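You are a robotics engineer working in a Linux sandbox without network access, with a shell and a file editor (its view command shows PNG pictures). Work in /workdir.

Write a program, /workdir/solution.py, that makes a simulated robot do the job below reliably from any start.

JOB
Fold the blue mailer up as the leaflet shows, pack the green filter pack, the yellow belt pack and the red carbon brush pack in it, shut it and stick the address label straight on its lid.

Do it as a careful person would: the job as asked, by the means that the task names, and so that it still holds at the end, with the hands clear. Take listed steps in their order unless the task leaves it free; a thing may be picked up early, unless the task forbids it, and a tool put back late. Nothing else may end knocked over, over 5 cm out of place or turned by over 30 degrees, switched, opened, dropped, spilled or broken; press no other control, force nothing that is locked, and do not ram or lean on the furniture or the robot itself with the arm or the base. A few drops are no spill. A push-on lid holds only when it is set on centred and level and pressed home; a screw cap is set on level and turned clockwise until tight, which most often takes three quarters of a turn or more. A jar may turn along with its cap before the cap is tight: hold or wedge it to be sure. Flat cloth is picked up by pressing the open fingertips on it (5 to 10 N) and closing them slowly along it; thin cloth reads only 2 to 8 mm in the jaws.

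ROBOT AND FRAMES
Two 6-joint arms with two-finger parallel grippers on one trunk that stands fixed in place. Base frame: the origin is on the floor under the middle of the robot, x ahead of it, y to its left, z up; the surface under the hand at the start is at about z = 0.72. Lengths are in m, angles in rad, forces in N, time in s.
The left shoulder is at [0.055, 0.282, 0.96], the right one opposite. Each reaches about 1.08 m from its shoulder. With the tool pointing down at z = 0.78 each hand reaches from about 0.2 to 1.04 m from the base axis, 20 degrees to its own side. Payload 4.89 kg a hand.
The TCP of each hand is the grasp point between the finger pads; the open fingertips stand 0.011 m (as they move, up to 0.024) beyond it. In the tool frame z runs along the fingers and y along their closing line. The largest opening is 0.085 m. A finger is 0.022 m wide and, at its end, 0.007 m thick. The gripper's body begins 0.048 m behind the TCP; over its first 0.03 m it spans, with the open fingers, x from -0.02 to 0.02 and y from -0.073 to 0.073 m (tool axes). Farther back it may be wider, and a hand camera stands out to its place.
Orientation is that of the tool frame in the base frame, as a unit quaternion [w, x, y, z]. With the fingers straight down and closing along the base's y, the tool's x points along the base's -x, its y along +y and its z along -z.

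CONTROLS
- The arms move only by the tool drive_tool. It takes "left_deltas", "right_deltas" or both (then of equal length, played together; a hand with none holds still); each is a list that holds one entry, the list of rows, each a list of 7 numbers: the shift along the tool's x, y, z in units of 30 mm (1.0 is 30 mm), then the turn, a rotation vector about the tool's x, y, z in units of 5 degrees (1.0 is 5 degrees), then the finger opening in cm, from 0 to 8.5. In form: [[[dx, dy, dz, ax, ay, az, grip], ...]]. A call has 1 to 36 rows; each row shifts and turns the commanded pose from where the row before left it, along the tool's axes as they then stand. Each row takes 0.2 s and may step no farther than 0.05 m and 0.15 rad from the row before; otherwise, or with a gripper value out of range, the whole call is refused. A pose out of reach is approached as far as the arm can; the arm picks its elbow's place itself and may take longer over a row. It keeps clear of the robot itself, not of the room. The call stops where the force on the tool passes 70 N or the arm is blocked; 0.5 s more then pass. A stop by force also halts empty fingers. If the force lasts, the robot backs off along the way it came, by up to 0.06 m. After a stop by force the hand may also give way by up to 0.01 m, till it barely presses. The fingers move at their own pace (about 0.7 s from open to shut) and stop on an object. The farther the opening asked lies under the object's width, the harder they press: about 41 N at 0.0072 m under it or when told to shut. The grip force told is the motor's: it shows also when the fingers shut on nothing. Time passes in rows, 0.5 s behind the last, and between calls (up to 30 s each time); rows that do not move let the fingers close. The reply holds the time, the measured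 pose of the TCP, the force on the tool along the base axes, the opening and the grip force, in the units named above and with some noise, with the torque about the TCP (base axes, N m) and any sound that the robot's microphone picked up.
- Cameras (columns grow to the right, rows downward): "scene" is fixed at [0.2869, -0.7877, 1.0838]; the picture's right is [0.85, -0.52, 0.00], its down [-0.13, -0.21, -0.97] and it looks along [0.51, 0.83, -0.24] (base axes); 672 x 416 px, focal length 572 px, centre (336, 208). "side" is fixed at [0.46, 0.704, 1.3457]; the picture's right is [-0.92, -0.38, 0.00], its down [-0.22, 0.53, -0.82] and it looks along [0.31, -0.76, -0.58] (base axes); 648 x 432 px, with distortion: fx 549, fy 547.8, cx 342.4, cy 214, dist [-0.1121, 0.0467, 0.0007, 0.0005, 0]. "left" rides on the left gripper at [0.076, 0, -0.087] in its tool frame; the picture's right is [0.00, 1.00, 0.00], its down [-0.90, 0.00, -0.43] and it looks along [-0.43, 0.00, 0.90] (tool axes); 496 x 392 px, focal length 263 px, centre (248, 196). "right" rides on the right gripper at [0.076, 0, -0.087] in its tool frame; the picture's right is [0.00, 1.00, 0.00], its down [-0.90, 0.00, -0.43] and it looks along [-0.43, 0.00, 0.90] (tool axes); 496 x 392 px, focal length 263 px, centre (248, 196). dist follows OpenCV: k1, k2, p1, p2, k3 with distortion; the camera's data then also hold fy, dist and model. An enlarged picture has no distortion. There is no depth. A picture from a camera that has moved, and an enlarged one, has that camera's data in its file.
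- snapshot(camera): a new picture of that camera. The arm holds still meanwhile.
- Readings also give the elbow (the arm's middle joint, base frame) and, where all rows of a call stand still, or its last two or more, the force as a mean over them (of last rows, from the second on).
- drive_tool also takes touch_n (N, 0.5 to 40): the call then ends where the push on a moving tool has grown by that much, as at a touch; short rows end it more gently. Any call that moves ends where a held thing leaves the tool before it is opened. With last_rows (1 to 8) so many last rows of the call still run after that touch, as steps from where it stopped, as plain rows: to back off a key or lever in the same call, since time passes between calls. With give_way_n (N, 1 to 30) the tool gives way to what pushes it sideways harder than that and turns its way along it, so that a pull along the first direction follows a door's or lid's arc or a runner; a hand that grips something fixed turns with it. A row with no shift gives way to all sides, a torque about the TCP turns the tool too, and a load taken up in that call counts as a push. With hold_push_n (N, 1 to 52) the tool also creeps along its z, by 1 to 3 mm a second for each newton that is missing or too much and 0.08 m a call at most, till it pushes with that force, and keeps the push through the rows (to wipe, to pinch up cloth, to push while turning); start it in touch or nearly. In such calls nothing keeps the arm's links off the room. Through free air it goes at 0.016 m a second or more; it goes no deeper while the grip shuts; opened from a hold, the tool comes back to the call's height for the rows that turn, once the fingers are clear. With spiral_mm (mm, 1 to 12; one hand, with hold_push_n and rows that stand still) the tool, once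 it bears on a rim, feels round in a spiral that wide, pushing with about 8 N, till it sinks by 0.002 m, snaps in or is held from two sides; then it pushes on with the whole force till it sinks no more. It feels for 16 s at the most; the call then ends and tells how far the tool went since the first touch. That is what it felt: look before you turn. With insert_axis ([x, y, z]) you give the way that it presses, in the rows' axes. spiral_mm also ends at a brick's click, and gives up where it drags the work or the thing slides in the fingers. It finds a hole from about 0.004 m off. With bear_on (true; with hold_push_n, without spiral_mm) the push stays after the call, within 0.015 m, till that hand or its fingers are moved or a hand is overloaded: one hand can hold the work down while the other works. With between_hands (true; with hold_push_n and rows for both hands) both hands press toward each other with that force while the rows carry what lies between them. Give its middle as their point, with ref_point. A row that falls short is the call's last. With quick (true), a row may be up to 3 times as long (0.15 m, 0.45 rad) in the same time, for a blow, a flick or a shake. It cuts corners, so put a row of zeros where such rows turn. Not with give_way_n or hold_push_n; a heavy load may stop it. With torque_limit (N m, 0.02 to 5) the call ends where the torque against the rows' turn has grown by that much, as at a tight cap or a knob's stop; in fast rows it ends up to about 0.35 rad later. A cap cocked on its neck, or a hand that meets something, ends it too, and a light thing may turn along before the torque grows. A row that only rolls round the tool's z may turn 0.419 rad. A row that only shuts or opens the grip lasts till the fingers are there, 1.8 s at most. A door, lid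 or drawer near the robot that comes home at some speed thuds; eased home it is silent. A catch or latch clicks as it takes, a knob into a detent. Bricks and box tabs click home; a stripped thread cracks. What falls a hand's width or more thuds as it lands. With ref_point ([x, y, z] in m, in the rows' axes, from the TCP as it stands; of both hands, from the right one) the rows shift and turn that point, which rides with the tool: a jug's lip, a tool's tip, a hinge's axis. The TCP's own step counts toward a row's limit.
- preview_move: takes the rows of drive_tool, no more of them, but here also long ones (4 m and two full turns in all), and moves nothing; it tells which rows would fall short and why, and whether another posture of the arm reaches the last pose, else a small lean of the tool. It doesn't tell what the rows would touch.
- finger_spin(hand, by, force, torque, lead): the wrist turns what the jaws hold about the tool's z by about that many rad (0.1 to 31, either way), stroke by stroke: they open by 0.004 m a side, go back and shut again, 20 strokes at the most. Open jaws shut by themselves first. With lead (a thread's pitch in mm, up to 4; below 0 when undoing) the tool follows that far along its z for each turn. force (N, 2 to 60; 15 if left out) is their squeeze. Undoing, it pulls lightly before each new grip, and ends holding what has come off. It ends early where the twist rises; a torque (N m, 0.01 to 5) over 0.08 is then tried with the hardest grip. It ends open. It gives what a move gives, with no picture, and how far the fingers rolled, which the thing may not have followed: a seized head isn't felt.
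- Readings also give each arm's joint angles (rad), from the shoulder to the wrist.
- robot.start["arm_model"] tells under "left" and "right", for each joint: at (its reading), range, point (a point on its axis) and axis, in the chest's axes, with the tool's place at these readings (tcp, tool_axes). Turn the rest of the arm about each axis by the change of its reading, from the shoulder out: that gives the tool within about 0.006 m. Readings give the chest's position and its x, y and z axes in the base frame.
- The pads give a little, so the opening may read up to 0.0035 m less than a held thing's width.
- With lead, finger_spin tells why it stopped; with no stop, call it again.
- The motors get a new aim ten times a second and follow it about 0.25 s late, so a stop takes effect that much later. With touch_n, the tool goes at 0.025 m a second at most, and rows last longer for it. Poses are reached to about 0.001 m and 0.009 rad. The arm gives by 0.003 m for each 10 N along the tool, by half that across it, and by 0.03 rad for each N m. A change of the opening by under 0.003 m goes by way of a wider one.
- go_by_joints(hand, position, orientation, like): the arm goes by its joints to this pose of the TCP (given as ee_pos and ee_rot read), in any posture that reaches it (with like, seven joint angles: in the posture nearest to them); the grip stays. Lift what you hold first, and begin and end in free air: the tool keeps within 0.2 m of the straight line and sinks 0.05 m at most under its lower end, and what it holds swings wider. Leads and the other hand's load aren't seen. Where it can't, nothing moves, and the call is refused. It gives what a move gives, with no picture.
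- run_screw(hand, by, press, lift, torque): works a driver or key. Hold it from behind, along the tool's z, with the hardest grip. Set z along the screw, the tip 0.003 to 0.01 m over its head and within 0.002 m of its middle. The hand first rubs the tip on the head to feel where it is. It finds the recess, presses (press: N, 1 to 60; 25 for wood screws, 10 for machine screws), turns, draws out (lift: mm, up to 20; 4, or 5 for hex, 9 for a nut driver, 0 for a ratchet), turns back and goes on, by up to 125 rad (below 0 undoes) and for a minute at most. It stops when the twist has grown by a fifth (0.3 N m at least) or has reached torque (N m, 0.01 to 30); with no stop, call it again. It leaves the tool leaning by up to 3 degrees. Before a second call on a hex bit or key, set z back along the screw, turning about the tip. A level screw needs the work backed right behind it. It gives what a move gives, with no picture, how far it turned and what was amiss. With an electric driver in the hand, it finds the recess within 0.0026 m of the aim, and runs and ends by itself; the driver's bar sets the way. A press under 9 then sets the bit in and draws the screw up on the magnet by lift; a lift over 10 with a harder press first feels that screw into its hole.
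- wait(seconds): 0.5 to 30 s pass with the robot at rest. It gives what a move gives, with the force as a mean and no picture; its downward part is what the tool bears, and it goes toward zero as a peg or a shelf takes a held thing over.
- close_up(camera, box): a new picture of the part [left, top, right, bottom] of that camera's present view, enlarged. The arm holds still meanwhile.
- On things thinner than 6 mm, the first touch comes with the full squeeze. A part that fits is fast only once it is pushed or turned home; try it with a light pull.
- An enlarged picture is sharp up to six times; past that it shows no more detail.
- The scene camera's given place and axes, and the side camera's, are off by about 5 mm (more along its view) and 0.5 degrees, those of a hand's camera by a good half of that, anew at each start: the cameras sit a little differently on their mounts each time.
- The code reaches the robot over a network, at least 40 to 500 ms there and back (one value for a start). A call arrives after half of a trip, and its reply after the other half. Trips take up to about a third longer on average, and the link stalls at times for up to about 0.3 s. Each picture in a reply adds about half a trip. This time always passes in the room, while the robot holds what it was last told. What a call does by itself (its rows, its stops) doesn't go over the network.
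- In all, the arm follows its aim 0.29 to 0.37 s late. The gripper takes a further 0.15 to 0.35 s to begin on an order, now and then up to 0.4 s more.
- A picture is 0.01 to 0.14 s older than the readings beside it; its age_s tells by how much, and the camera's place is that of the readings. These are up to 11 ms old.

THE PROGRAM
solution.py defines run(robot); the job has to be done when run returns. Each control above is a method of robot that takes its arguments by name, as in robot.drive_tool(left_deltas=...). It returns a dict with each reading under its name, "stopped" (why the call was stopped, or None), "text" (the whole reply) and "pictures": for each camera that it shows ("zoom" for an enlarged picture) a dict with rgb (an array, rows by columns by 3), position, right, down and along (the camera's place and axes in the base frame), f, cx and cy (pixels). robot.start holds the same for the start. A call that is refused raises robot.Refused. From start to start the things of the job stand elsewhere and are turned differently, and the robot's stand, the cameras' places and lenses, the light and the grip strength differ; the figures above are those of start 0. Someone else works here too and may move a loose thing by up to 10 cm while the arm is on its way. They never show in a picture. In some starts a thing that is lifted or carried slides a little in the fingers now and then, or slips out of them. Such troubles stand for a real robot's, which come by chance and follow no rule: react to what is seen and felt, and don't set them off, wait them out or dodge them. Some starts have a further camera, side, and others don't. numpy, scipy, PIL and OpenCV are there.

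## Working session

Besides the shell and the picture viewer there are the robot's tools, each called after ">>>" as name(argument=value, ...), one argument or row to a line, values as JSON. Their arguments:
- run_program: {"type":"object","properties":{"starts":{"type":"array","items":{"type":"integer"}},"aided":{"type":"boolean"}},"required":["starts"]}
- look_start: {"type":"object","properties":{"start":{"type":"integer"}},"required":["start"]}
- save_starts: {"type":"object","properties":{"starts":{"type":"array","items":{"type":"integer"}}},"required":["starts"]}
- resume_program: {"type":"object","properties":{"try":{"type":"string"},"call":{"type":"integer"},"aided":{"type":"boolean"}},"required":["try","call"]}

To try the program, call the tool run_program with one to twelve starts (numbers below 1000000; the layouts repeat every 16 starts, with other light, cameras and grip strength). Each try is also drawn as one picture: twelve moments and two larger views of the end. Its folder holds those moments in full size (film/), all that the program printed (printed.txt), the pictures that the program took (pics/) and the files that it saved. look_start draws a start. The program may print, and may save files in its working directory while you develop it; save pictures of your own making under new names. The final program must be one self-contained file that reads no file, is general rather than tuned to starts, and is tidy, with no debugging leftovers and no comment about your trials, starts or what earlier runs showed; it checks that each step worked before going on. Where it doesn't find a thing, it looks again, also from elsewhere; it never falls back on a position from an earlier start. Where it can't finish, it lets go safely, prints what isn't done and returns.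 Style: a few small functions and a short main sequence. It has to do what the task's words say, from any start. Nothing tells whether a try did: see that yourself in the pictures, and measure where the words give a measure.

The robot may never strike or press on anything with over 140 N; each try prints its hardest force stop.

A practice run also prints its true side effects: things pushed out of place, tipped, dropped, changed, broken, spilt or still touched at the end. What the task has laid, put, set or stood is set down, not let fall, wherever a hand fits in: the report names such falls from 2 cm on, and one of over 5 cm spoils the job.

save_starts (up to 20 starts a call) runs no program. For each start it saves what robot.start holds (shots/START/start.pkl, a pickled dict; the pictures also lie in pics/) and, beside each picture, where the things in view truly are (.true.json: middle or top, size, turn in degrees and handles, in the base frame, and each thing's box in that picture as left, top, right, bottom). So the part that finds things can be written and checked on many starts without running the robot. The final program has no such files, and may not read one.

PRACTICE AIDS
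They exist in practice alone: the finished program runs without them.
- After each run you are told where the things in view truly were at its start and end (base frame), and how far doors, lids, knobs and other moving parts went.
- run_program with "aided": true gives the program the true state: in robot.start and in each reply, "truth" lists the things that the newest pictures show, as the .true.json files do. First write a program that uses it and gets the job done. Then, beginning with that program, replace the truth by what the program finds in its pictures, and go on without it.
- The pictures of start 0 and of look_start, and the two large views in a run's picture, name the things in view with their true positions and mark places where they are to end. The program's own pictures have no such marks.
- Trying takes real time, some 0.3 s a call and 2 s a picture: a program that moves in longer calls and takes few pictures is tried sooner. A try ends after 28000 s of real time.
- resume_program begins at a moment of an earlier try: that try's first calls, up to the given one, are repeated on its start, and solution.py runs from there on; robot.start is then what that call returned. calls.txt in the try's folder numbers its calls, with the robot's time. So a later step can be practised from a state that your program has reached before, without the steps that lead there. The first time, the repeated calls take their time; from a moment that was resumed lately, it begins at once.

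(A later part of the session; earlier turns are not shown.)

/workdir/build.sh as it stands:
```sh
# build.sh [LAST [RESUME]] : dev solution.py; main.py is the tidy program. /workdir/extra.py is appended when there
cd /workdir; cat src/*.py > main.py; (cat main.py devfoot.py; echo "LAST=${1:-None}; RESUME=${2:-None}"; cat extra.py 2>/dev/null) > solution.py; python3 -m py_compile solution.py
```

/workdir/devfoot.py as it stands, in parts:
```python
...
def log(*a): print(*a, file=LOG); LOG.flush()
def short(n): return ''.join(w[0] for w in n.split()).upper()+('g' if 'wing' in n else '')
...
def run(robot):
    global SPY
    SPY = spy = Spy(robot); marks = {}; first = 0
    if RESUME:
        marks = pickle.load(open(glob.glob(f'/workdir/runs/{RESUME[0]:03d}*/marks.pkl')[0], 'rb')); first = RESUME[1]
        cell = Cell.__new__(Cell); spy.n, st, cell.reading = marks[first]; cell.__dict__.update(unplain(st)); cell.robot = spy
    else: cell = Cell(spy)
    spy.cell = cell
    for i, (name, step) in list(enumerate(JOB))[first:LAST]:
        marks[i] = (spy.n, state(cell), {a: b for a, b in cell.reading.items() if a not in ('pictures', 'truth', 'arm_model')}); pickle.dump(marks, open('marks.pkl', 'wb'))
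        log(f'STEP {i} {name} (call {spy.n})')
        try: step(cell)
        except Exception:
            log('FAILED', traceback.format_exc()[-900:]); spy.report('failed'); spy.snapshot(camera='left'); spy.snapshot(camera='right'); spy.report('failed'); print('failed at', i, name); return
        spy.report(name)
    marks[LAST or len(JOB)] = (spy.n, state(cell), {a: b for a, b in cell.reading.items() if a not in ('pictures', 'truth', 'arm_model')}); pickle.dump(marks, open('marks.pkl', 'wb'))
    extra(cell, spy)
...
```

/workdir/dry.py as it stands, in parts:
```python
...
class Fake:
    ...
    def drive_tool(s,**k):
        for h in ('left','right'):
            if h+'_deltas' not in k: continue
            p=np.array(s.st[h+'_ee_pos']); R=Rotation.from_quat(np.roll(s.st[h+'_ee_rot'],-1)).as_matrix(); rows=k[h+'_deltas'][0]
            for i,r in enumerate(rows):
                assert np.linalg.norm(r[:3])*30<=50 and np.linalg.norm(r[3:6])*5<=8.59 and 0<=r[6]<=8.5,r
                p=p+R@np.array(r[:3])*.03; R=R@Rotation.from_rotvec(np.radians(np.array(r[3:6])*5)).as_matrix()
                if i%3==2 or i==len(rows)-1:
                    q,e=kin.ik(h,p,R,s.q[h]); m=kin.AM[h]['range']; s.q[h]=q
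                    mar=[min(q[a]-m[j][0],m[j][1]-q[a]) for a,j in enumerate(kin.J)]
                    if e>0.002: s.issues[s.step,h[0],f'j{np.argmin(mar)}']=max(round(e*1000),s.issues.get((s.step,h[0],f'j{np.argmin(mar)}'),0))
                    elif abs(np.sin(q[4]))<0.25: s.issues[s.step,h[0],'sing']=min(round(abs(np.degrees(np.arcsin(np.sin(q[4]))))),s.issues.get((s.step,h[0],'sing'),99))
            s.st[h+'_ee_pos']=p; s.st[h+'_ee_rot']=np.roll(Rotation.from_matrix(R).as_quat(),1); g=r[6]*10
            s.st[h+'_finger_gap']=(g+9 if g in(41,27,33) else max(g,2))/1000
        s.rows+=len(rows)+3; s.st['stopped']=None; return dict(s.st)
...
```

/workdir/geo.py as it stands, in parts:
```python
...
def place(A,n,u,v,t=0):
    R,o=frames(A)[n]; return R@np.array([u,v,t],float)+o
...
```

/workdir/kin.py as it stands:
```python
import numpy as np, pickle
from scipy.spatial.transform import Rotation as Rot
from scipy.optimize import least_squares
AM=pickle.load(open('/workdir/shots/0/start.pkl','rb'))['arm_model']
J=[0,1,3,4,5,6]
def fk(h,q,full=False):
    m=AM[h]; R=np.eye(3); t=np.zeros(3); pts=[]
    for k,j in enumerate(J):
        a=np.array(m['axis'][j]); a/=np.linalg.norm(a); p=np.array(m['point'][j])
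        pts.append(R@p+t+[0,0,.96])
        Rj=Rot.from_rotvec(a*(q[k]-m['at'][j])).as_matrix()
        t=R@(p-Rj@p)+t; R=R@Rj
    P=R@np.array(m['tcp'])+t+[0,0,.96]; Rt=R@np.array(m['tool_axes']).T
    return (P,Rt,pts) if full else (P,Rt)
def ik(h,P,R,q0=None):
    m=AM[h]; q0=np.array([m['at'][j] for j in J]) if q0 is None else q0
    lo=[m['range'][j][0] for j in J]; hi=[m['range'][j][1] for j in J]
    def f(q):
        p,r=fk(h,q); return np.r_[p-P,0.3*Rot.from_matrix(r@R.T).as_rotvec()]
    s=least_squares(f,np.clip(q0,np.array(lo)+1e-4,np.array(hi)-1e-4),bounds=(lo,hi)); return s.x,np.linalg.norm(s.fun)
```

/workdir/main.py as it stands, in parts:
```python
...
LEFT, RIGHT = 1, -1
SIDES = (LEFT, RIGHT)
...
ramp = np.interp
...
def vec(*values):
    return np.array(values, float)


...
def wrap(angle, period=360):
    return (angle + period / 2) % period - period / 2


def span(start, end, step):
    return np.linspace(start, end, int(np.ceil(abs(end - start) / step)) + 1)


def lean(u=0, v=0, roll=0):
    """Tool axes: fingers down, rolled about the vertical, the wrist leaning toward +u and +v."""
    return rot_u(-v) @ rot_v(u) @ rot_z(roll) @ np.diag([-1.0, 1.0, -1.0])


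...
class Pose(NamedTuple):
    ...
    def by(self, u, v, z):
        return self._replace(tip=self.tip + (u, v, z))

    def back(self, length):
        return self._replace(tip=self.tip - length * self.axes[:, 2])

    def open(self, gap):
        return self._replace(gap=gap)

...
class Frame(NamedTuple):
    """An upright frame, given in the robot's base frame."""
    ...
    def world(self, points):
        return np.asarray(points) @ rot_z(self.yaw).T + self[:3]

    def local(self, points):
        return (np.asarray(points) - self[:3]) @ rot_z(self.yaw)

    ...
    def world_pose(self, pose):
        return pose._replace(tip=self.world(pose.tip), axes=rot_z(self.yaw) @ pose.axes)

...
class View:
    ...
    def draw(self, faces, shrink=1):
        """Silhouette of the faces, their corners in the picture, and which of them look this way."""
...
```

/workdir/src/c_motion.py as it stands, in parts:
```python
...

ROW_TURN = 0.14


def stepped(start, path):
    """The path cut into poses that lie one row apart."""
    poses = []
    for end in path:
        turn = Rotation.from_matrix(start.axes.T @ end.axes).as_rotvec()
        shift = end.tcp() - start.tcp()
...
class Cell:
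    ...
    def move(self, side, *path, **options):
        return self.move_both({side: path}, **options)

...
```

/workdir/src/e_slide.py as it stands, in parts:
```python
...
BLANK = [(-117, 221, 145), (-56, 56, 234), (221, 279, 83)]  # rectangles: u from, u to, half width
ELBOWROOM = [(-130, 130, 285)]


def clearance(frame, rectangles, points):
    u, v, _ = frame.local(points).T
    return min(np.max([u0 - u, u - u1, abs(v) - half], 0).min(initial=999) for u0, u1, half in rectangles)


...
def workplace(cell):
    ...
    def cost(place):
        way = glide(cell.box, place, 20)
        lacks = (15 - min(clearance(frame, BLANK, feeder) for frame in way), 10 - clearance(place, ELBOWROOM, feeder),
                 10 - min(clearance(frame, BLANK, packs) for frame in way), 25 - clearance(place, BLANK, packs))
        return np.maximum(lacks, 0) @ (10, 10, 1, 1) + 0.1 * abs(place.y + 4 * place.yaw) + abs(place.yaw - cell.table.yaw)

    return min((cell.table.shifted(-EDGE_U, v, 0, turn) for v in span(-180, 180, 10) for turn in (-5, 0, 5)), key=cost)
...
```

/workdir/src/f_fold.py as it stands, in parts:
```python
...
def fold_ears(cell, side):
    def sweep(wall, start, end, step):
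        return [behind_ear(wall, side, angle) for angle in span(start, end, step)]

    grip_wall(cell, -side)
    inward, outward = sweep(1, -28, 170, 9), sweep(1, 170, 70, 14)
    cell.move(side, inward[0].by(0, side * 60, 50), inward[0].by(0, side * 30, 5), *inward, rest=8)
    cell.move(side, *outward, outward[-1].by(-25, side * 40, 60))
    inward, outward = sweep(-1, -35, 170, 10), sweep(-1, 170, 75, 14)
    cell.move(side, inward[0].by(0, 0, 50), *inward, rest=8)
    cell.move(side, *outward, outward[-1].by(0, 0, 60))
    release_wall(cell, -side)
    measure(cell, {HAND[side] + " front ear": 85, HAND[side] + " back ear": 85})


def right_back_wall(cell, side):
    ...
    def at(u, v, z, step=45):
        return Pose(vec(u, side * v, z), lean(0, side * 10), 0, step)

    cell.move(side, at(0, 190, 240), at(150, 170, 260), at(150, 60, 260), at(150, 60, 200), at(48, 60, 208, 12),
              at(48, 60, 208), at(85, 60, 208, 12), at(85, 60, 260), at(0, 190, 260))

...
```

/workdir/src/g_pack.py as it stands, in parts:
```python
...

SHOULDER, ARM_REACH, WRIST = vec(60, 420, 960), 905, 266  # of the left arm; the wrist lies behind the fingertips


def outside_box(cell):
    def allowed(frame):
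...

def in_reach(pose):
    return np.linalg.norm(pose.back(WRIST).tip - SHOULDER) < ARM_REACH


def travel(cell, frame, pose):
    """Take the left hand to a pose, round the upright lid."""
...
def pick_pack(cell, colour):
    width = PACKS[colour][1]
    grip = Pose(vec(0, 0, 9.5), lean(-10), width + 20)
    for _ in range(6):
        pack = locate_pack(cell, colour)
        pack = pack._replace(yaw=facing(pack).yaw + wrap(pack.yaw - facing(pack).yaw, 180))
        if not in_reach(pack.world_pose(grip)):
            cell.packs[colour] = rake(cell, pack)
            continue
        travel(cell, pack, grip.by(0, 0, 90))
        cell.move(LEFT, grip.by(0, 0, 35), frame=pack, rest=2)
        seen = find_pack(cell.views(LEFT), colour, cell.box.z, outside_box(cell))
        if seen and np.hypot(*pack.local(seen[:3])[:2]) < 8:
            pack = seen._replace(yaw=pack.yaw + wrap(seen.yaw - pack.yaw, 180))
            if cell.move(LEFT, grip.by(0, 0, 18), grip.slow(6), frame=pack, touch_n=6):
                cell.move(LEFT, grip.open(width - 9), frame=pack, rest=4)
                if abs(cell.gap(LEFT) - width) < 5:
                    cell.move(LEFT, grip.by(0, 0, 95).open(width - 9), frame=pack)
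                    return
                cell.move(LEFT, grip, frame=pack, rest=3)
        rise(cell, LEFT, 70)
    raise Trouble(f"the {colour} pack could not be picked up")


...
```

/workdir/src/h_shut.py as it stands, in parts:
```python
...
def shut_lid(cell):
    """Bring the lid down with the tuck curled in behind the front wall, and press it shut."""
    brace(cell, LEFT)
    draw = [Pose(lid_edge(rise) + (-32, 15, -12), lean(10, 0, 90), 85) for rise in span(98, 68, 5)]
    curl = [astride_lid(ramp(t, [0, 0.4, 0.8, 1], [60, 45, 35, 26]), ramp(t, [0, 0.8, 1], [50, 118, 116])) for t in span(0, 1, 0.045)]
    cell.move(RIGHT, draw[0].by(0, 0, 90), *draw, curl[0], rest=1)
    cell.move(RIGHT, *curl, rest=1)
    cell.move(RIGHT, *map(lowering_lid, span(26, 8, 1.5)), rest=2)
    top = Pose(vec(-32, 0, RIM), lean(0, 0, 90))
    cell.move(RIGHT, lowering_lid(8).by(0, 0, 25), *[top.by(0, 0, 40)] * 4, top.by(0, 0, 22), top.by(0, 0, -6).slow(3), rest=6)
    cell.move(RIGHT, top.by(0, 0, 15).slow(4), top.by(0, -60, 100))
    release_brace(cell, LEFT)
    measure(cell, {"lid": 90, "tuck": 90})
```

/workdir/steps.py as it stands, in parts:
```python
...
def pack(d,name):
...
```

```bash
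cd /workdir && python3 - <<'E'
import re
def sub(p,a,b):
    s=open(p).read(); assert a in s,(p,a); open(p,'w').write(s.replace(a,b))
sub('src/g_pack.py','''SHOULDER, ARM_REACH, WRIST = vec(60, 420, 960), 905, 266  # of the left arm; the wrist lies behind the fingertips


''','')
sub('src/g_pack.py','''def in_reach(pose):
    return np.linalg.norm(pose.back(WRIST).tip - SHOULDER) < ARM_REACH


''','')
sub('src/g_pack.py','if not in_reach(pack.world_pose(grip)):','if overreach(LEFT, pack.world(grip.back(WRIST).tip)) > 0:')
sub('src/c_motion.py','''ROW_TURN = 0.14

''','''ROW_TURN = 0.14
SHOULDER, ARM_REACH, WRIST = vec(60, 420, 960), 905, 266  # the left arm's; the wrist lies behind the fingertips


def overreach(side, wrist):
    return np.linalg.norm(wrist - SHOULDER * (1, side, 1)) - ARM_REACH

''')
sub('src/e_slide.py','''ELBOWROOM = [(-130, 130, 285)]
''','''ELBOWROOM = [(-130, 130, 285)]
STRETCHES = [vec(110, 390, 200), vec(90, 105, 505)]  # the wrist's farthest places while folding
''')
sub('src/e_slide.py','''        lacks = (15 - min(clearance(frame, BLANK, feeder) for frame in way), 10 - clearance(place, ELBOWROOM, feeder),
                 10 - min(clearance(frame, BLANK, packs) for frame in way), 25 - clearance(place, BLANK, packs))
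        return np.maximum(lacks, 0) @ (10, 10, 1, 1) + 0.1 * abs(place.y + 4 * place.yaw) + abs(place.yaw - cell.table.yaw)
''','''        stretch = max(overreach(side, place.world(wrist * (1, side, 1))) for side in SIDES for wrist in STRETCHES)
        lacks = (15 - min(clearance(frame, BLANK, feeder) for frame in way), 10 - clearance(place, ELBOWROOM, feeder),
                 10 - min(clearance(frame, BLANK, packs) for frame in way), 25 - clearance(place, BLANK, packs), stretch)
        return np.maximum(lacks, 0) @ (10, 10, 1, 1, 2) + 0.2 * stretch + abs(place.yaw - cell.table.yaw)
''')
sub('src/f_fold.py','''lean(0, side * 10), 0, step)

    cell.move(side, at(0, 190, 240), at(150, 170, 260), at(150, 60, 260), at(150, 60, 200), at(48, 60, 208, 12),
              at(48, 60, 208), at(85, 60, 208, 12), at(85, 60, 260), at(0, 190, 260))''','''lean(-10, side * 10), 0, step)

    cell.move(side, at(0, 190, 245), at(140, 170, 245), at(140, 60, 245), at(140, 60, 200), at(51, 60, 208, 12),
              at(51, 60, 208), at(88, 60, 208, 12), at(88, 60, 250), at(0, 190, 250))''')
sub('src/f_fold.py','inward[0].by(0, side * 60, 50), inward[0].by(0, side * 30, 5)','inward[0].by(-20, side * 50, 50), inward[0].by(0, side * 30, 5)')
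sub('src/h_shut.py','lean(10, 0, 90), 85)','lean(ramp(rise, [75, 98], [10, 0]), 0, 90), 85)')
sub('src/h_shut.py','draw[0].by(0, 0, 90)','draw[0].by(0, -150, 70), draw[0].by(0, 0, 65)')
E
cat > extra.py <<'E'
def true_angles(spy): return {n[12:].replace(' wall top',' top').replace(' wall','').replace('lid wing','wing'): t['now'] for n,t in spy.T.items() if 'now' in t and spy.n-t['n']<2}
def true_box(spy):
    m=spy.T['blue mailer']; ys=[]
    for n,t in spy.T.items():
        if 'outer wall' in n and spy.n-t['n']<2: sg=1 if 'left' in n else -1; ys.append(np.degrees(np.arctan2(sg*t['axis'][1],sg*t['axis'][0])))
    return Frame(m['centre'][0]*1000,m['centre'][1]*1000,720,np.mean(ys+[wrap(m['yaw']+90)]))
_measure=measure
def measure(cell,expected=None):
    before=cell.box; m=_measure(cell,expected); spy=SPY
    o=f'   measure {m:.2f} moved {before.local(cell.box[:3])[:2]} {cell.box.yaw-before.yaw:.1f} z {cell.box.z:.1f} '
    if spy.T:
        b=true_box(spy); A=true_angles(spy); e=cell.box.local(b[:3]); o+=f'ERR {e[:2]} {b.yaw-cell.box.yaw:.1f} '+' '.join(f"{short(k)}={v:.0f}/{A.get(k,-99):.0f}" for k,v in cell.angles.items())
        o+=' | '+' '.join(f'{short(k)}={v:.0f}' for k,v in A.items() if k not in cell.angles and abs(v)>3)
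        if OVERRIDE:
            if np.hypot(*e[:2])>3 or abs(b.yaw-cell.box.yaw)>1.5: cell.box=b._replace(z=cell.box.z); o+=' OVERRIDE'
            cell.angles.update({k:v for k,v in A.items() if k in cell.angles or abs(v)>3})
    else: o+=' '.join(f"{short(k)}={v:.0f}" for k,v in cell.angles.items())
    log(o); return m
OVERRIDE=True
E
python3 - <<'E'
import json
print([t['name'] for t in json.load(open('/workdir/shots/0/pics/000_scene.true.json'))['things']])
E
sed -i "s/        spy.report(name)/        log(f'   real {time.time()-T0:.0f}')/" devfoot.py
./build.sh 4; time python3 dry.py 2>&1 | tail -30
```

```text
['blue mailer', 'green filter pack', 'blue mailer inside', 'yellow belt pack', 'red carbon brush pack', 'address label', 'blue mailer left inner wall', 'blue mailer left wall top', 'blue mailer left outer wall', 'blue mailer left front ear', 'blue mailer right inner wall', 'blue mailer right wall top', 'blue mailer left back ear', 'label feeder', 'blue mailer right outer wall', 'blue mailer right front ear']
0 goal [647.  -1.  -5.] shift [-29.  40.] turn -3 clear [45. 10. 11. 11.] t=477 raked [] 
1 goal [696. -33.   4.] shift [-45. -20.] turn -16 clear [17. 28.  8. 29.] t=479 raked [] 
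2 goal [692.  68.   0.] shift [-53.  10.] turn 37 clear [44. 19.  2.  8.] t=497 raked ['red'] 12r-j2:19
3 goal [650.   6.  -0.] shift [-61. -20.] turn 24 clear [27. 93. 15. 51.] t=492 raked ['yellow'] 
4 goal [641. -55.   0.] shift [-43.  20.] turn -6 clear [115. 111.  21.  31.] t=488 raked ['red'] 
5 goal [645. -43.   0.] shift [-71.  60.] turn 0 clear [ 3. 10.  9. 16.] t=494 raked ['red'] 
6 goal [646.  -4.  -4.] shift [-105.  -50.] turn 34 clear [ 9. 42.  6. 24.] t=481 raked [] 
7 goal [599. 120.  -0.] shift [-97.  60.] turn -10 clear [ 5. 10. 15. 15.] t=479 raked [] 
8 goal [743.  -5.   0.] shift [-21. -60.] turn 6 clear [ 40.  89.  74. 108.] t=488 raked ['yellow'] 12r-j2:25
9 goal [700. -63.   0.] shift [-27. -10.] turn 9 clear [78. 31. 18. 31.] t=491 raked ['red'] 
10 goal [694. -10.   0.] shift [-25. -30.] turn 20 clear [ 79. 126.  25.  25.] t=480 raked [] 
11 goal [ 609. -117.   40.] shift [-35.  20.] turn 27 clear [51. 19. 22. 22.] t=490 raked [] 
12 goal [ 556. -208.   40.] shift [-47. -20.] turn 6 clear [16. 47. 26. 30.] t=486 raked [] 
13 goal [689. -52.  -1.] shift [-67. -50.] turn 10 clear [24. 40.  0. 51.] t=480 raked [] 
14 goal [641. 148.  -5.] shift [-91.  50.] turn -21 clear [ 6. 11. 14. 14.] t=484 raked [] 12r-j2:16
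15 goal [700. -86.  -5.] shift [-13. -30.] turn -16 clear [41. 15.  9. 25.] t=498 raked ['red', 'yellow'] 3l-j2:3
real	0m40.720s
user	1m19.595s
sys	0m0.115s
```

```bash
cd /workdir && sed -i "s/                    if e>0.002: s.issues/                    if e>0.002 and len(sys.argv)==2: print(s.step,h,p*1000,R[:,2]*100,round(e*1000))\n                    if e>0.002: s.issues/" dry.py && python3 dry.py 8
```

```text
12 right [745.  10. 880.] [-56.  -0. -83.] 25
12 right [745.  10. 880.] [-56.  -0. -83.] 25
8 goal [743.  -5.   0.] shift [-21. -60.] turn 6 clear [ 40.  89.  74. 108.] t=488 raked ['yellow'] 12r-j2:25
```

```bash
cd /workdir && cat > ed.py <<'E'
def sub(p,a,b,n=1):
    p=p if '.' in p else __import__('glob').glob(f'/workdir/src/{p}_*.py')[0]
    s=open(p).read(); assert a in s,(p,a); assert n==0 or s.count(a)==n,(p,a,s.count(a)); open(p,'w').write(s.replace(a,b))
E
python3 - <<'E'
from ed import sub
sub('h','lean(ramp(rise, [75, 98], [10, 0]), 0, 90), 85) for rise in span(98, 68, 5)]','lean(ramp(rise, [58, 75, 98], [15, 10, 0]), 0, 90), 85) for rise in span(98, 58, 5)]')
sub('h','for t in span(0, 1, 0.045)]','for t in span(0.2, 1, 0.045)]')
E
./build.sh 4; python3 dry.py 8 2 14
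```

```text
8 goal [743.  -5.   0.] shift [-21. -60.] turn 6 clear [ 40.  89.  74. 108.] t=487 raked ['yellow'] 
2 goal [692.  68.   0.] shift [-53.  10.] turn 37 clear [44. 19.  2.  8.] t=496 raked ['red'] 
14 goal [641. 148.  -5.] shift [-91.  50.] turn -21 clear [ 6. 11. 14. 14.] t=483 raked [] 
```

>>> run_program(
  starts=[2,6,11,14],
  aided=true,
)

```text
start 2: the program ran to its end; ended at 138 s after 62 calls; force stops 0; side effects: none; picture: runs/056_start2/film.png
truly, at the start (base frame, m): blue mailer middle [0.745, 0.058, 0.721], turned -127.0 degrees; green filter pack middle [0.79, 0.37, 0.729], turned 119.0 degrees; blue mailer inside top [0.748, 0.055, 0.723], turned -127.0 degrees; yellow belt pack middle [0.92, 0.256, 0.728], turned 121.0 degrees; red carbon brush pack middle [1.009, 0.125, 0.729], turned -59.0 degrees; address label middle [0.83, -0.299, 0.795], turned -95.0 degrees; blue mailer right inner wall middle [0.625, -0.101, 0.721], turned to 0.0 degrees (shut 90.0, open 0.0); blue mailer left front ear middle [0.75, 0.202, 0.721], turned to -0.0 degrees (shut 90.0, open 0.0); blue mailer right wall top middle [0.646, -0.074, 0.721], turned to 0.0 degrees (shut 90.0, open 0.0); blue mailer right outer wall middle [0.667, -0.046, 0.721], turned to -0.0 degrees (shut 90.0, open 0.0); blue mailer right back ear middle [0.74, -0.087, 0.721], turned to 0.0 degrees (shut 90.0, open 0.0); blue mailer front wall middle [0.677, 0.109, 0.721], turned to 0.0 degrees (shut 90.0, open 0.0); blue mailer right lid wing middle [0.813, -0.132, 0.721], turned to 0.0 degrees (shut 90.0, open 0.0); blue mailer right front ear middle [0.607, 0.013, 0.721], turned to -0.0 degrees (shut 90.0, open 0.0); blue mailer left outer wall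 middle [0.823, 0.161, 0.721], turned to -0.0 degrees (shut 90.0, open 0.0); blue mailer left wall top middle [0.844, 0.189, 0.721], turned to 0.0 degrees (shut 90.0, open 0.0)
truly, at the end (base frame, m): blue mailer middle [0.704, 0.063, 0.722], turned -99.0 degrees; green filter pack middle [0.79, 0.37, 0.729], turned 119.0 degrees; blue mailer inside top [0.708, 0.062, 0.723], turned -99.0 degrees; yellow belt pack middle [0.92, 0.256, 0.728], turned 121.0 degrees; red carbon brush pack middle [1.009, 0.125, 0.729], turned -59.0 degrees; address label middle [0.83, -0.299, 0.795], turned -95.0 degrees; blue mailer right front ear middle [0.625, -0.044, 0.751], turned to -13.9 degrees (shut 90.0, open 0.0); blue mailer left front ear middle [0.66, 0.189, 0.751], turned to -13.9 degrees (shut 90.0, open 0.0); blue mailer right inner wall middle [0.674, -0.134, 0.722], turned to 0.3 degrees (shut 90.0, open 0.0); blue mailer right wall top middle [0.679, -0.1, 0.722], turned to -0.4 degrees (shut 90.0, open 0.0); blue mailer right lid wing middle [0.826, -0.067, 0.797], turned to 1.2 degrees (shut 90.0, open 0.0); blue mailer left inner wall middle [0.733, 0.26, 0.722], turned to -0.1 degrees (shut 90.0, open 0.0); blue mailer right outer wall middle [0.684, -0.066, 0.722], turned to 0.0 degrees (shut 90.0, open 0.0); blue mailer left wall top middle [0.728, 0.226, 0.722], turned to 0.8 degrees (shut 90.0, open 0.0); blue mailer right back ear middle [0.762, -0.066, 0.741], turned to 0.2 degrees (shut 90.0, open 0.0); blue mailer left outer wall middle [0.723, 0.192, 0.722], turned to 0.0 degrees (shut 90.0, open 0.0)
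truly, parts that move: blue mailer right inner wall turns from 90 (shut) to 0 (open) degrees: 0 at the start, 0 to 2.8 on the way, 0.3 at the end; blue mailer left front ear turns from 90 (shut) to 0 (open) degrees: -0 at the start, -32.8 to 0.1 on the way, -13.9 at the end; blue mailer right wall top turns from 90 (shut) to 0 (open) degrees: 0 at the start, -0.4 to 3.2 on the way, -0.4 at the end; blue mailer right outer wall turns from 90 (shut) to 0 (open) degrees: -0 at the start, -0 to 6.6 on the way, 0 at the end; blue mailer right back ear turns from 90 (shut) to 0 (open) degrees: 0 at the start, 0 to 0.2 on the way, 0.2 at the end; blue mailer front wall turns from 90 (shut) to 0 (open) degrees: 0 at the start, 0 to 148.3 on the way, 85.5 at the end; blue mailer right lid wing turns from 90 (shut) to 0 (open) degrees: 0 at the start, 0 to 1.2 on the way, 1.2 at the end; blue mailer right front ear turns from 90 (shut) to 0 (open) degrees: -0 at the start, -32.8 to -0 on the way, -13.9 at the end

start 6: the program ran to its end; ended at 163 s after 72 calls; force stops 0; side effects: none; picture: runs/056_start6/film.png
truly, at the start (base frame, m): blue mailer middle [0.751, 0.047, 0.721], turned -128.0 degrees; green filter pack middle [0.637, 0.298, 0.729], turned 144.0 degrees; blue mailer inside top [0.754, 0.045, 0.723], turned -128.0 degrees; yellow belt pack middle [0.864, 0.362, 0.728], turned -3.0 degrees; red carbon brush pack middle [0.935, 0.282, 0.729], turned 52.0 degrees; address label middle [0.854, -0.286, 0.795], turned -69.0 degrees; blue mailer right inner wall middle [0.628, -0.11, 0.721], turned to 0.0 degrees (shut 90.0, open 0.0); blue mailer right wall top middle [0.649, -0.083, 0.721], turned to 0.0 degrees (shut 90.0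, open 0.0); blue mailer right back ear middle [0.744, -0.098, 0.721], turned to 0.0 degrees (shut 90.0, open 0.0); blue mailer right outer wall middle [0.671, -0.055, 0.721], turned to -0.0 degrees (shut 90.0, open 0.0); blue mailer right lid wing middle [0.816, -0.143, 0.721], turned to 0.0 degrees (shut 90.0, open 0.0); blue mailer right front ear middle [0.612, 0.005, 0.721], turned to -0.0 degrees (shut 90.0, open 0.0); label feeder middle [0.899, -0.269, 0.757], turned -69.0 degrees; blue mailer back wall middle [0.818, -0.005, 0.721], turned to -0.0 degrees (shut 90.0, open 0.0); blue mailer lid middle [0.884, -0.057, 0.721], turned to -0.0 degrees (shut 90.0, open 0.0); blue mailer left front ear middle [0.758, 0.192, 0.721], turned to -0.0 degrees (shut 90.0, open 0.0)
truly, at the end (base frame, m): blue mailer middle [0.65, 0.046, 0.722], turned -92.0 degrees; green filter pack middle [0.593, 0.319, 0.729], turned 135.0 degrees; blue mailer inside top [0.654, 0.046, 0.723], turned -92.0 degrees; yellow belt pack middle [0.864, 0.362, 0.728], turned -3.0 degrees; red carbon brush pack middle [0.935, 0.282, 0.729], turned 52.0 degrees; address label middle [0.854, -0.286, 0.795], turned -69.0 degrees; blue mailer right lid wing middle [0.701, -0.066, 0.837], turned to 0.5 degrees (shut 90.0, open 0.0); blue mailer left lid wing middle [0.71, 0.154, 0.837], turned to 0.0 degrees (shut 90.0, open 0.0); blue mailer tuck flap middle [0.707, 0.044, 0.916], turned to 0.6 degrees (shut 90.0, open 0.0); blue mailer right front ear middle [0.579, -0.068, 0.751], turned to -24.7 degrees (shut 90.0, open 0.0); blue mailer left front ear middle [0.589, 0.165, 0.751], turned to -24.7 degrees (shut 90.0, open 0.0); blue mailer lid middle [0.706, 0.044, 0.836], turned to 1.5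 degrees (shut 90.0, open 0.0); blue mailer right back ear middle [0.706, -0.074, 0.751], turned to -16.3 degrees (shut 90.0, open 0.0); blue mailer left back ear middle [0.715, 0.161, 0.751], turned to -15.0 degrees (shut 90.0, open 0.0); blue mailer right inner wall middle [0.642, -0.153, 0.722], turned to 0.4 degrees (shut 90.0, open 0.0); blue mailer left inner wall middle [0.658, 0.245, 0.722], turned to 0.1 degrees (shut 90.0, open 0.0)
truly, parts that move: blue mailer right inner wall turns from 90 (shut) to 0 (open) degrees: 0 at the start, 0 to 2.9 on the way, 0.4 at the end; blue mailer right wall top turns from 90 (shut) to 0 (open) degrees: 0 at the start, -0.5 to 3.4 on the way, -0.5 at the end; blue mailer right back ear turns from 90 (shut) to 0 (open) degrees: 0 at the start, -36.1 to 0.2 on the way, -16.3 at the end; blue mailer right outer wall turns from 90 (shut) to 0 (open) degrees: -0 at the start, -0 to 7 on the way, 0 at the end; blue mailer right lid wing turns from 90 (shut) to 0 (open) degrees: 0 at the start, 0 to 1.2 on the way, 0.5 at the end; blue mailer right front ear turns from 90 (shut) to 0 (open) degrees: -0 at the start, -52.9 to -0 on the way, -24.7 at the end; blue mailer back wall turns from 90 (shut) to 0 (open) degrees: -0 at the start, -0 to 150.1 on the way, 150.1 at the end; blue mailer lid turns from 90 (shut) to 0 (open) degrees: -0 at the start, -0.7 to 9.2 on the way, 1.5 at the end

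start 11: the program ran to its end; ended at 140 s after 64 calls; force stops 0; side effects: none; picture: runs/056_start11/film.png
truly, at the start (base frame, m): blue mailer middle [0.648, -0.106, 0.721], turned -77.0 degrees; green filter pack middle [0.462, 0.15, 0.729], turned 71.0 degrees; blue mailer inside top [0.652, -0.105, 0.723], turned -77.0 degrees; yellow belt pack middle [0.644, 0.342, 0.728], turned -124.0 degrees; red carbon brush pack middle [0.686, 0.23, 0.729], turned -66.0 degrees; address label middle [0.94, -0.314, 0.795], turned -49.0 degrees; blue mailer right inner wall middle [0.695, -0.3, 0.721], turned to 0.0 degrees (shut 90.0, open 0.0); blue mailer right wall top middle [0.687, -0.267, 0.721], turned to 0.0 degrees (shut 90.0, open 0.0); blue mailer right outer wall middle [0.679, -0.233, 0.721], turned to -0.0 degrees (shut 90.0, open 0.0); blue mailer right front ear middle [0.595, -0.241, 0.721], turned to -0.0 degrees (shut 90.0, open 0.0); blue mailer right back ear middle [0.757, -0.202, 0.721], turned to 0.0 degrees (shut 90.0, open 0.0); blue mailer left inner wall middle [0.602, 0.087, 0.721], turned to 0.0 degrees (shut 90.0, open 0.0); blue mailer right lid wing middle [0.838, -0.174, 0.721], turned to 0.0 degrees (shut 90.0, open 0.0); blue mailer left wall top middle [0.61, 0.054, 0.721], turned to 0.0 degrees (shut 90.0, open 0.0); blue mailer front wall middle [0.566, -0.126, 0.721], turned to 0.0 degrees (shut 90.0, open 0.0); blue mailer back wall middle [0.731, -0.086, 0.721], turned to -0.0 degrees (shut 90.0, open 0.0)
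truly, at the end (base frame, m): blue mailer middle [0.613, -0.118, 0.722], turned -53.0 degrees; green filter pack middle [0.462, 0.15, 0.729], turned 71.0 degrees; blue mailer inside top [0.616, -0.116, 0.723], turned -53.0 degrees; yellow belt pack middle [0.644, 0.342, 0.728], turned -124.0 degrees; red carbon brush pack middle [0.686, 0.23, 0.729], turned -66.0 degrees; address label middle [0.94, -0.314, 0.795], turned -49.0 degrees; blue mailer right lid wing middle [0.725, -0.172, 0.837], turned to 0.8 degrees (shut 90.0, open 0.0); blue mailer left lid wing middle [0.593, 0.004, 0.836], turned to 0.1 degrees (shut 90.0, open 0.0); blue mailer tuck flap middle [0.66, -0.083, 0.916], turned to 0.4 degrees (shut 90.0, open 0.0); blue mailer left front ear middle [0.492, -0.062, 0.751], turned to -16.7 degrees (shut 90.0, open 0.0); blue mailer right front ear middle [0.633, -0.25, 0.751], turned to -16.7 degrees (shut 90.0, open 0.0); blue mailer lid middle [0.659, -0.084, 0.836], turned to 1.5 degrees (shut 90.0, open 0.0); blue mailer right back ear middle [0.733, -0.175, 0.751], turned to -16.0 degrees (shut 90.0, open 0.0); blue mailer left back ear middle [0.591, 0.013, 0.751], turned to -14.6 degrees (shut 90.0, open 0.0); blue mailer left inner wall middle [0.494, 0.041, 0.722], turned to -0.1 degrees (shut 90.0, open 0.0); blue mailer left wall top middle [0.514, 0.014, 0.722], turned to 0.4 degrees (shut 90.0, open 0.0)
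truly, parts that move: blue mailer right inner wall turns from 90 (shut) to 0 (open) degrees: 0 at the start, 0 to 2.9 on the way, 0.4 at the end; blue mailer right wall top turns from 90 (shut) to 0 (open) degrees: 0 at the start, -0.4 to 3.4 on the way, -0.4 at the end; blue mailer right outer wall turns from 90 (shut) to 0 (open) degrees: -0 at the start, -0 to 6.9 on the way, 0 at the end; blue mailer right front ear turns from 90 (shut) to 0 (open) degrees: -0 at the start, -39.4 to -0 on the way, -16.7 at the end; blue mailer right back ear turns from 90 (shut) to 0 (open) degrees: 0 at the start, -36.1 to 0.2 on the way, -16 at the end; blue mailer left inner wall turns from 90 (shut) to 0 (open) degrees: 0 at the start, -0.1 to 0 on the way, -0.1 at the end; blue mailer right lid wing turns from 90 (shut) to 0 (open) degrees: 0 at the start, 0 to 1.2 on the way, 0.8 at the end; blue mailer left wall top turns from 90 (shut) to 0 (open) degrees: 0 at the start, 0 to 0.7 on the way, 0.4 at the end

start 14: the program ran to its end; ended at 165 s after 63 calls; force stops 0; side effects: none; picture: runs/056_start14/film.png
truly, at the start (base frame, m): blue mailer middle [0.732, 0.098, 0.721], turned -74.0 degrees; green filter pack middle [0.871, 0.426, 0.729], turned 87.0 degrees; blue mailer inside top [0.736, 0.099, 0.723], turned -74.0 degrees; yellow belt pack middle [0.669, 0.439, 0.728], turned -99.0 degrees; red carbon brush pack middle [0.819, 0.322, 0.729], turned 169.0 degrees; address label middle [0.771, -0.206, 0.795], turned -113.0 degrees; blue mailer right front ear middle [0.683, -0.038, 0.721], turned to -0.0 degrees (shut 90.0, open 0.0); blue mailer front wall middle [0.65, 0.076, 0.721], turned to 0.0 degrees (shut 90.0, open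 0.0); blue mailer right outer wall middle [0.767, -0.027, 0.721], turned to -0.0 degrees (shut 90.0, open 0.0); blue mailer right wall top middle [0.776, -0.06, 0.721], turned to 0.0 degrees (shut 90.0, open 0.0); blue mailer right inner wall middle [0.786, -0.093, 0.721], turned to 0.0 degrees (shut 90.0, open 0.0); blue mailer left inner wall middle [0.678, 0.29, 0.721], turned to 0.0 degrees (shut 90.0, open 0.0); label feeder middle [0.815, -0.225, 0.757], turned -113.0 degrees; blue mailer left wall top middle [0.688, 0.257, 0.721], turned to 0.0 degrees (shut 90.0, open 0.0); blue mailer left front ear middle [0.62, 0.19, 0.721], turned to -0.0 degrees (shut 90.0, open 0.0); blue mailer left outer wall middle [0.697, 0.224, 0.721], turned to -0.0 degrees (shut 90.0, open 0.0)
truly, at the end (base frame, m): blue mailer middle [0.654, 0.151, 0.722], turned -96.0 degrees; green filter pack middle [0.871, 0.426, 0.729], turned 87.0 degrees; blue mailer inside top [0.658, 0.151, 0.723], turned -96.0 degrees; yellow belt pack middle [0.669, 0.439, 0.728], turned -99.0 degrees; red carbon brush pack middle [0.819, 0.322, 0.729], turned 169.0 degrees; address label middle [0.771, -0.206, 0.795], turned -113.0 degrees; blue mailer right front ear middle [0.582, 0.04, 0.751], turned to -17.2 degrees (shut 90.0, open 0.0); blue mailer left front ear middle [0.604, 0.274, 0.751], turned to -17.2 degrees (shut 90.0, open 0.0); blue mailer right lid wing middle [0.783, 0.028, 0.798], turned to 1.1 degrees (shut 90.0, open 0.0); blue mailer right inner wall middle [0.635, -0.047, 0.722], turned to 0.1 degrees (shut 90.0, open 0.0); blue mailer right wall top middle [0.638, -0.013, 0.722], turned to -0.2 degrees (shut 90.0, open 0.0); blue mailer left inner wall middle [0.674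, 0.349, 0.722], turned to -0.0 degrees (shut 90.0, open 0.0); blue mailer left wall top middle [0.67, 0.315, 0.722], turned to 0.4 degrees (shut 90.0, open 0.0); blue mailer right outer wall middle [0.642, 0.022, 0.722], turned to 0.0 degrees (shut 90.0, open 0.0); blue mailer left outer wall middle [0.667, 0.281, 0.722], turned to 0.0 degrees (shut 90.0, open 0.0); blue mailer right back ear middle [0.719, 0.026, 0.741], turned to 0.2 degrees (shut 90.0, open 0.0)
truly, parts that move: blue mailer right front ear turns from 90 (shut) to 0 (open) degrees: -0 at the start, -38 to 0.1 on the way, -17.2 at the end; blue mailer front wall turns from 90 (shut) to 0 (open) degrees: 0 at the start, 0 to 149.5 on the way, 87.6 at the end; blue mailer right outer wall turns from 90 (shut) to 0 (open) degrees: -0 at the start, -0 to 6.8 on the way, 0 at the end; blue mailer right wall top turns from 90 (shut) to 0 (open) degrees: 0 at the start, -0.2 to 3.3 on the way, -0.2 at the end; blue mailer right inner wall turns from 90 (shut) to 0 (open) degrees: 0 at the start, 0 to 2.8 on the way, 0.1 at the end; blue mailer left inner wall turns from 90 (shut) to 0 (open) degrees: 0 at the start, 0 to 0 on the way, -0 at the end; blue mailer left wall top turns from 90 (shut) to 0 (open) degrees: 0 at the start, 0 to 0.5 on the way, 0.4 at the end; blue mailer left front ear turns from 90 (shut) to 0 (open) degrees: -0 at the start, -38 to -0 on the way, -17.2 at the end
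```

```bash
cd /workdir; for s in 2 6 11 14; do echo == $s; grep -E "STEP|measure |FAILED|real|Trouble" runs/056_start$s/log.txt | grep -v "^#" | cut -c1-200; done; sed -n '/STEP 1/,$p' runs/056_start2/log.txt | grep "^#" | cut -c1-190
```

```text
== 2
STEP 0 find the things (call 0)
   real 20
STEP 1 slide the blank to the table's edge (call 9)
   measure 0.95 moved [21.6 -0.4] -10.2 z 719.8 ERR [ 0.5 -0.1] 0.1  | 
   measure 0.95 moved [10.2  0. ] -4.1 z 719.7 ERR [0.7 0.5] -0.1  | 
   measure 0.95 moved [5.5 0.3] -2.1 z 719.8 ERR [ 1.4 -0.1] 0.1  | 
   real 58
STEP 2 fold the front wall (call 30)
   measure 0.84 moved [ 2.1 -0.1] 0.7 z 719.7 ERR [0.3 0.1] 0.1 F=86/86 | LFE=-14 RFE=-14
   real 86
STEP 3 fold the back wall (call 41)
   measure 0.46 moved [10.9 -4.5] -2.0 z 719.7 ERR [-9.1  0.4] -0.4 F=85/-99 LFE=-9/-14 RFE=-15/-14 B=61/-99 |  OVERRIDE
   real 145
== 6
STEP 0 find the things (call 0)
   real 21
STEP 1 slide the blank to the table's edge (call 9)
   measure 0.95 moved [23.1  6.2] -9.5 z 719.7 ERR [ 2.1 -0.1] 0.1  | 
   measure 0.94 moved [11.1  2.3] -4.5 z 719.6 ERR [ 2.1 -0.5] -0.2  | 
   measure 0.94 moved [6.7 1. ] -2.7 z 719.7 ERR [ 2.5 -0.3] -0.1  | 
   measure 0.95 moved [4.7 0.5] -1.5 z 719.6 ERR [2.4 0.1] -0.2  | 
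   real 75
STEP 2 fold the front wall (call 37)
   measure 0.87 moved [ 1.6 -0.3] 0.4 z 719.6 ERR [ 1.9 -0.5] -0.2 F=87/89 | RFE=-25 LFE=-25
   real 107
STEP 3 fold the back wall (call 49)
   measure 0.80 moved [-4.3 -2.7] -0.7 z 719.6 ERR [1.2 0.1] 0.3 F=86/-99 RFE=-24/-25 LFE=-24/-25 B=89/-99 | RBE=-16 LBE=-15
   real 177
== 11
STEP 0 find the things (call 0)
   real 20
STEP 1 slide the blank to the table's edge (call 9)
   measure 0.91 moved [17.6 -4.5] -9.0 z 719.7 ERR [1.2 0.5] 0.3  | 
   measure 0.92 moved [ 8.9 -1.3] -3.5 z 719.7 ERR [1.  0.6] 0.1  | 
   measure 0.92 moved [ 5.2 -0.2] -2.0 z 719.7 ERR [0.4 0.4] 0.0  | 
   real 53
STEP 2 fold the front wall (call 30)
   measure 0.83 moved [ 1.9 -0.8] 0.8 z 719.7 ERR [0.1 0. ] -0.1 F=86/86 | RFE=-17 LFE=-17
   real 81
STEP 3 fold the back wall (call 41)
   measure 0.71 moved [-3.2 -2.9] -1.4 z 719.7 ERR [0.  0.4] 0.1 F=84/-99 RFE=-16/-17 LFE=-16/-17 B=88/-99 | RBE=-16 LBE=-15
   real 146
== 14
STEP 0 find the things (call 0)
   real 21
STEP 1 slide the blank to the table's edge (call 9)
   measure 0.93 moved [ 23.4 -11.3] 7.2 z 719.6 ERR [ 0.5 -0.9] -0.2  | 
   measure 0.92 moved [ 9.6 -2.7] 3.1 z 719.7 ERR [ 0.7 -0.6] 0.0  | 
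   measure 0.92 moved [ 5.5 -1.1] 1.6 z 719.8 ERR [ 0.7 -1.5] -0.0  | 
   real 65
STEP 2 fold the front wall (call 30)
   measure 0.83 moved [ 0.7 -0. ] 0.3 z 719.8 ERR [-0.  -1.5] 0.0 F=87/88 | RFE=-17 LFE=-17
   real 97
STEP 3 fold the back wall (call 42)
   measure 0.61 moved [ 1.8 -4.8] -2.7 z 719.8 ERR [-0.4 -1.7] -0.2 F=88/-99 RFE=-16/-17 LFE=-17/-17 B=69/-99 | 
   real 161
#10 t=19 slide_to_edge>drag:606 L[ -0.8 133.3   6.8] F[-0.8 -0.6  0.1] g0.1 R[  -1.3 -136.3    7.1] F[-0.5  0.2 -0.4] g0.0
#11 t=21 slide_to_edge>drag:607 L[ -0.2 133.4   5. ] F[-2.3  0.8  9.3] g0.1 R[  -1.  -135.7    4.8] F[-1.9 -4.3  9.6] g0.0
#12 t=26 slide_to_edge>drag:612 L[-112.4   92.     4.7] F[ 5.9  3.8 13.3] g0.1 R[  26.  -136.5    4.7] F[-2.7 -0.9  8.4] g0.0
#13 t=27 slide_to_edge>drag:616 L[ -0.5 131.2  38.1] F[0.6 0.8 0.8] g0.1 R[  -2.1 -135.7   39.4] F[ 0.4 -0.9 -0.4] g0.0
#14 t=29 measure>look_round:516 L[-41.2 183.8 248.2] F[-0.4 -0.6 -0.4] g85.0 R[ -41.1 -185.5  251.9] F[-0.8 -0.3  0.6] g85.0
#17 t=32 slide_to_edge>drag:606 L[  1.3 135.4   6.7] F[-1.   0.5 -0.3] g0.0 R[   1.  -134.5    6.1] F[0.3 0.4 0.2] g0.2
#18 t=34 slide_to_edge>drag:607 L[  1.6 134.5   4.3] F[-4.   2.3  8.3] g0.0 R[   1.9 -134.2    4.4] F[-3.6 -3.2  9.5] g0.2
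#19 t=36 slide_to_edge>drag:612 L[-38.8 129.6   4.4] F[ 6.1  2.1 12.3] g0.0 R[   5.1 -133.9    4.3] F[-3.  -0.3  9.9] g0.2
#20 t=37 slide_to_edge>drag:616 L[  2.7 134.6  38.3] F[-0.5  0.2  1.1] g0.0 R[   2.1 -135.5   41.1] F[-0.8 -0.8 -0.2] g0.2
#21 t=39 measure>look_round:516 L[-39.  186.7 249.5] F[ 0.4 -0.2 -0.1] g84.8 R[ -40.8 -185.   249.8] F[-0.9  0.  -1.3] g85.0
#24 t=42 slide_to_edge>drag:606 L[ -2.4 132.2   7.1] F[-0.1  0.7  0.2] g0.0 R[  -0.4 -134.3    7.7] F[-0.3  0.2 -0.4] g0.0
#25 t=44 slide_to_edge>drag:607 L[ -1.8 132.3   4.5] F[-3.3  2.7  8.5] g0.0 R[   0.  -133.9    4.7] F[-4.  -2.6  9.3] g0.0
#26 t=45 slide_to_edge>drag:612 L[-16.8 131.1   4.6] F[ 5.3  2.6 11.1] g0.0 R[   0.3 -133.4    4.7] F[-2.1  0.2 10.8] g0.0
#27 t=46 slide_to_edge>drag:616 L[ -0.5 130.9  37.6] F[-0.2 -0.  -0.1] g0.0 R[  -0.4 -132.7   39.6] F[ 0.7 -0.1 -0.8] g0.0
#28 t=48 measure>look_round:516 L[-43.4 183.9 249.4] F[-0.5  1.1  0.8] g85.0 R[ -41.8 -184.7  252.1] F[ 1.2  0.3 -0.4] g85.0
#31 t=54 fold_front>hold_down:645 L[66.8 25.   9. ] F[-3.1 -2.3 24.3] g66.9
#32 t=61 run>fold_front:700 L[68.  25.3  9.2] F[-2.  -2.5 23.8] g66.9 R[ -8.1 -51.6  47.7] F[-2.6 -0.5  2.6] g0.0
#33 t=64 fold_front>overfold:656 L[68.  25.3  9.2] F[-1.5 -1.2 24. ] g66.9 R[ -1.4 -51.2  39.7] F[ 5.8 -2.  14.2] g0.0
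#34 t=65 fold_front>overfold:656 L[67.9 25.3  9.2] F[-0.8 -1.5 23.7] g66.9 R[  0.7 -51.4  36.3] F[10.  -2.1 19.5] g0.0
#35 t=68 fold_front>overfold:661 L[67.9 25.3  9.2] F[-0.2 -0.9 23.8] g66.9 R[  0.6 -51.   35.7] F[ 9.7 -1.7 17.6] g0.0
#36 t=71 run>fold_front:703 L[68.  25.3  9.2] F[-0.4 -2.3 24.1] g66.9 R[-86.6 -51.2  94.6] F[-0.6 -0.2 -1. ] g0.0
#37 t=72 fold_front>rise:649 L[66.  24.7 36.9] F[-0.   0.4  0. ] g65.1 stopped in row 3 (left hand): the held thing left the tool; the commanded pose is now the measured one
#38 t=74 fold_front>rise:649 L[ 64.   25.2 126. ] F[ 0.2 -0.6  0.7] g65.1
#39 t=77 measure>look_round:516 L[-39.8 185.4 252.6] F[-0.1  0.9  0. ] g85.0 R[ -40.2 -186.6  253.3] F[ 0.2 -0.2  0.1] g85.0
#42 t=80 run>fold_back:718 L[242.8 133.9 115.4] F[-0.5 -0.6  0.6] g0.0
#43 t=86 fold_back>grip_wall:671 R[-51.8 -48.2  32.8] F[1.1 0.2 0.7] g2.8
#44 t=89 fold_back>tilt:684 R[-52.6 -64.5  66. ] F[-0.2  0.4  0. ] g2.8
#45 t=91 run>fold_back:721 L[242.5  63.   24.2] F[-0.7  0.2 -0.6] g0.0
#46 t=93 fold_back>tilt:684 R[-53.2 -49.2  33.1] F[-1.1 -2.4 -0.3] g3.2
#47 t=95 fold_back>release_wall:678 R[-52.7 -67.  103.1] F[-0.6  0.2  0.6] g34.7
#48 t=100 fold_back>hold_down:645 R[ -6.5 -18.7   5.3] F[-0.8 -3.6 20.5] g82.8
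#49 t=105 run>fold_back:725 L[ 39.9  73.3 184.5] F[0.6 0.3 0. ] g0.0 R[ -6.4 -18.7   5.4] F[-0.2 -3.2 20.3] g82.8
#50 t=107 run>fold_back:726 L[216.1  71.8  86.2] F[1.6 0.5 0.5] g0.0 R[ -6.4 -18.7   5.4] F[-0.3 -4.2 20.1] g82.8
#51 t=108 fold_back>rise:649 R[ -8.1 -17.6  31.8] F[-0.1 -0.5  1.1] g80.1 stopped in row 3 (right hand): the held thing left the tool; the commanded pose is now the measured one
#52 t=110 fold_back>rise:649 R[ -9.4 -20.6  91.8] F[0.3 0.3 0.3] g80.1
#53 t=115 fold_back>hold_down:645 R[   0.5 -215.6    3. ] F[-4.2 -4.1 25.5] g67.8
#54 t=121 run>fold_back:730 L[11.2 31.  62.3] F[ 0.1 -0.4  0.4] g0.0 R[   0.5 -215.6    2.9] F[-3.3 -4.  25.6] g67.8
#55 t=124 fold_back>overfold:656 L[ 9.8 31.7 31.8] F[ 0.1 -0.5  0. ] g0.0 R[   0.5 -215.6    2.9] F[-3.  -3.3 26.4] g67.8
#56 t=126 fold_back>overfold:661 L[ 9.8 31.7 31.8] F[ 0.1 -0.1 -0.2] g0.0 R[   0.6 -215.6    2.9] F[-3.3 -2.8 26.6] g67.8
#57 t=132 run>fold_back:732 L[ 28.3 202.2 177.6] F[-0.3  0.4  1.3] g0.0 R[   0.6 -215.5    2.9] F[-3.6 -3.7 27.1] g67.8
#58 t=133 fold_back>rise:649 R[  -0.2 -217.7   32.6] F[-0.8 -0.1  1. ] g65.3 stopped in row 3 (right hand): the held thing left the tool; the commanded pose is now the measured one
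#59 t=134 fold_back>rise:649 R[  -1.8 -213.2   99.8] F[0.2 0.3 0.5] g65.3
#60 t=138 measure>look_round:516 L[-42.  185.7 256. ] F[0.5 0.4 0. ] g84.8 R[ -39.6 -185.5  254.4] F[ 0.2  0.6 -0.4] g84.9
```

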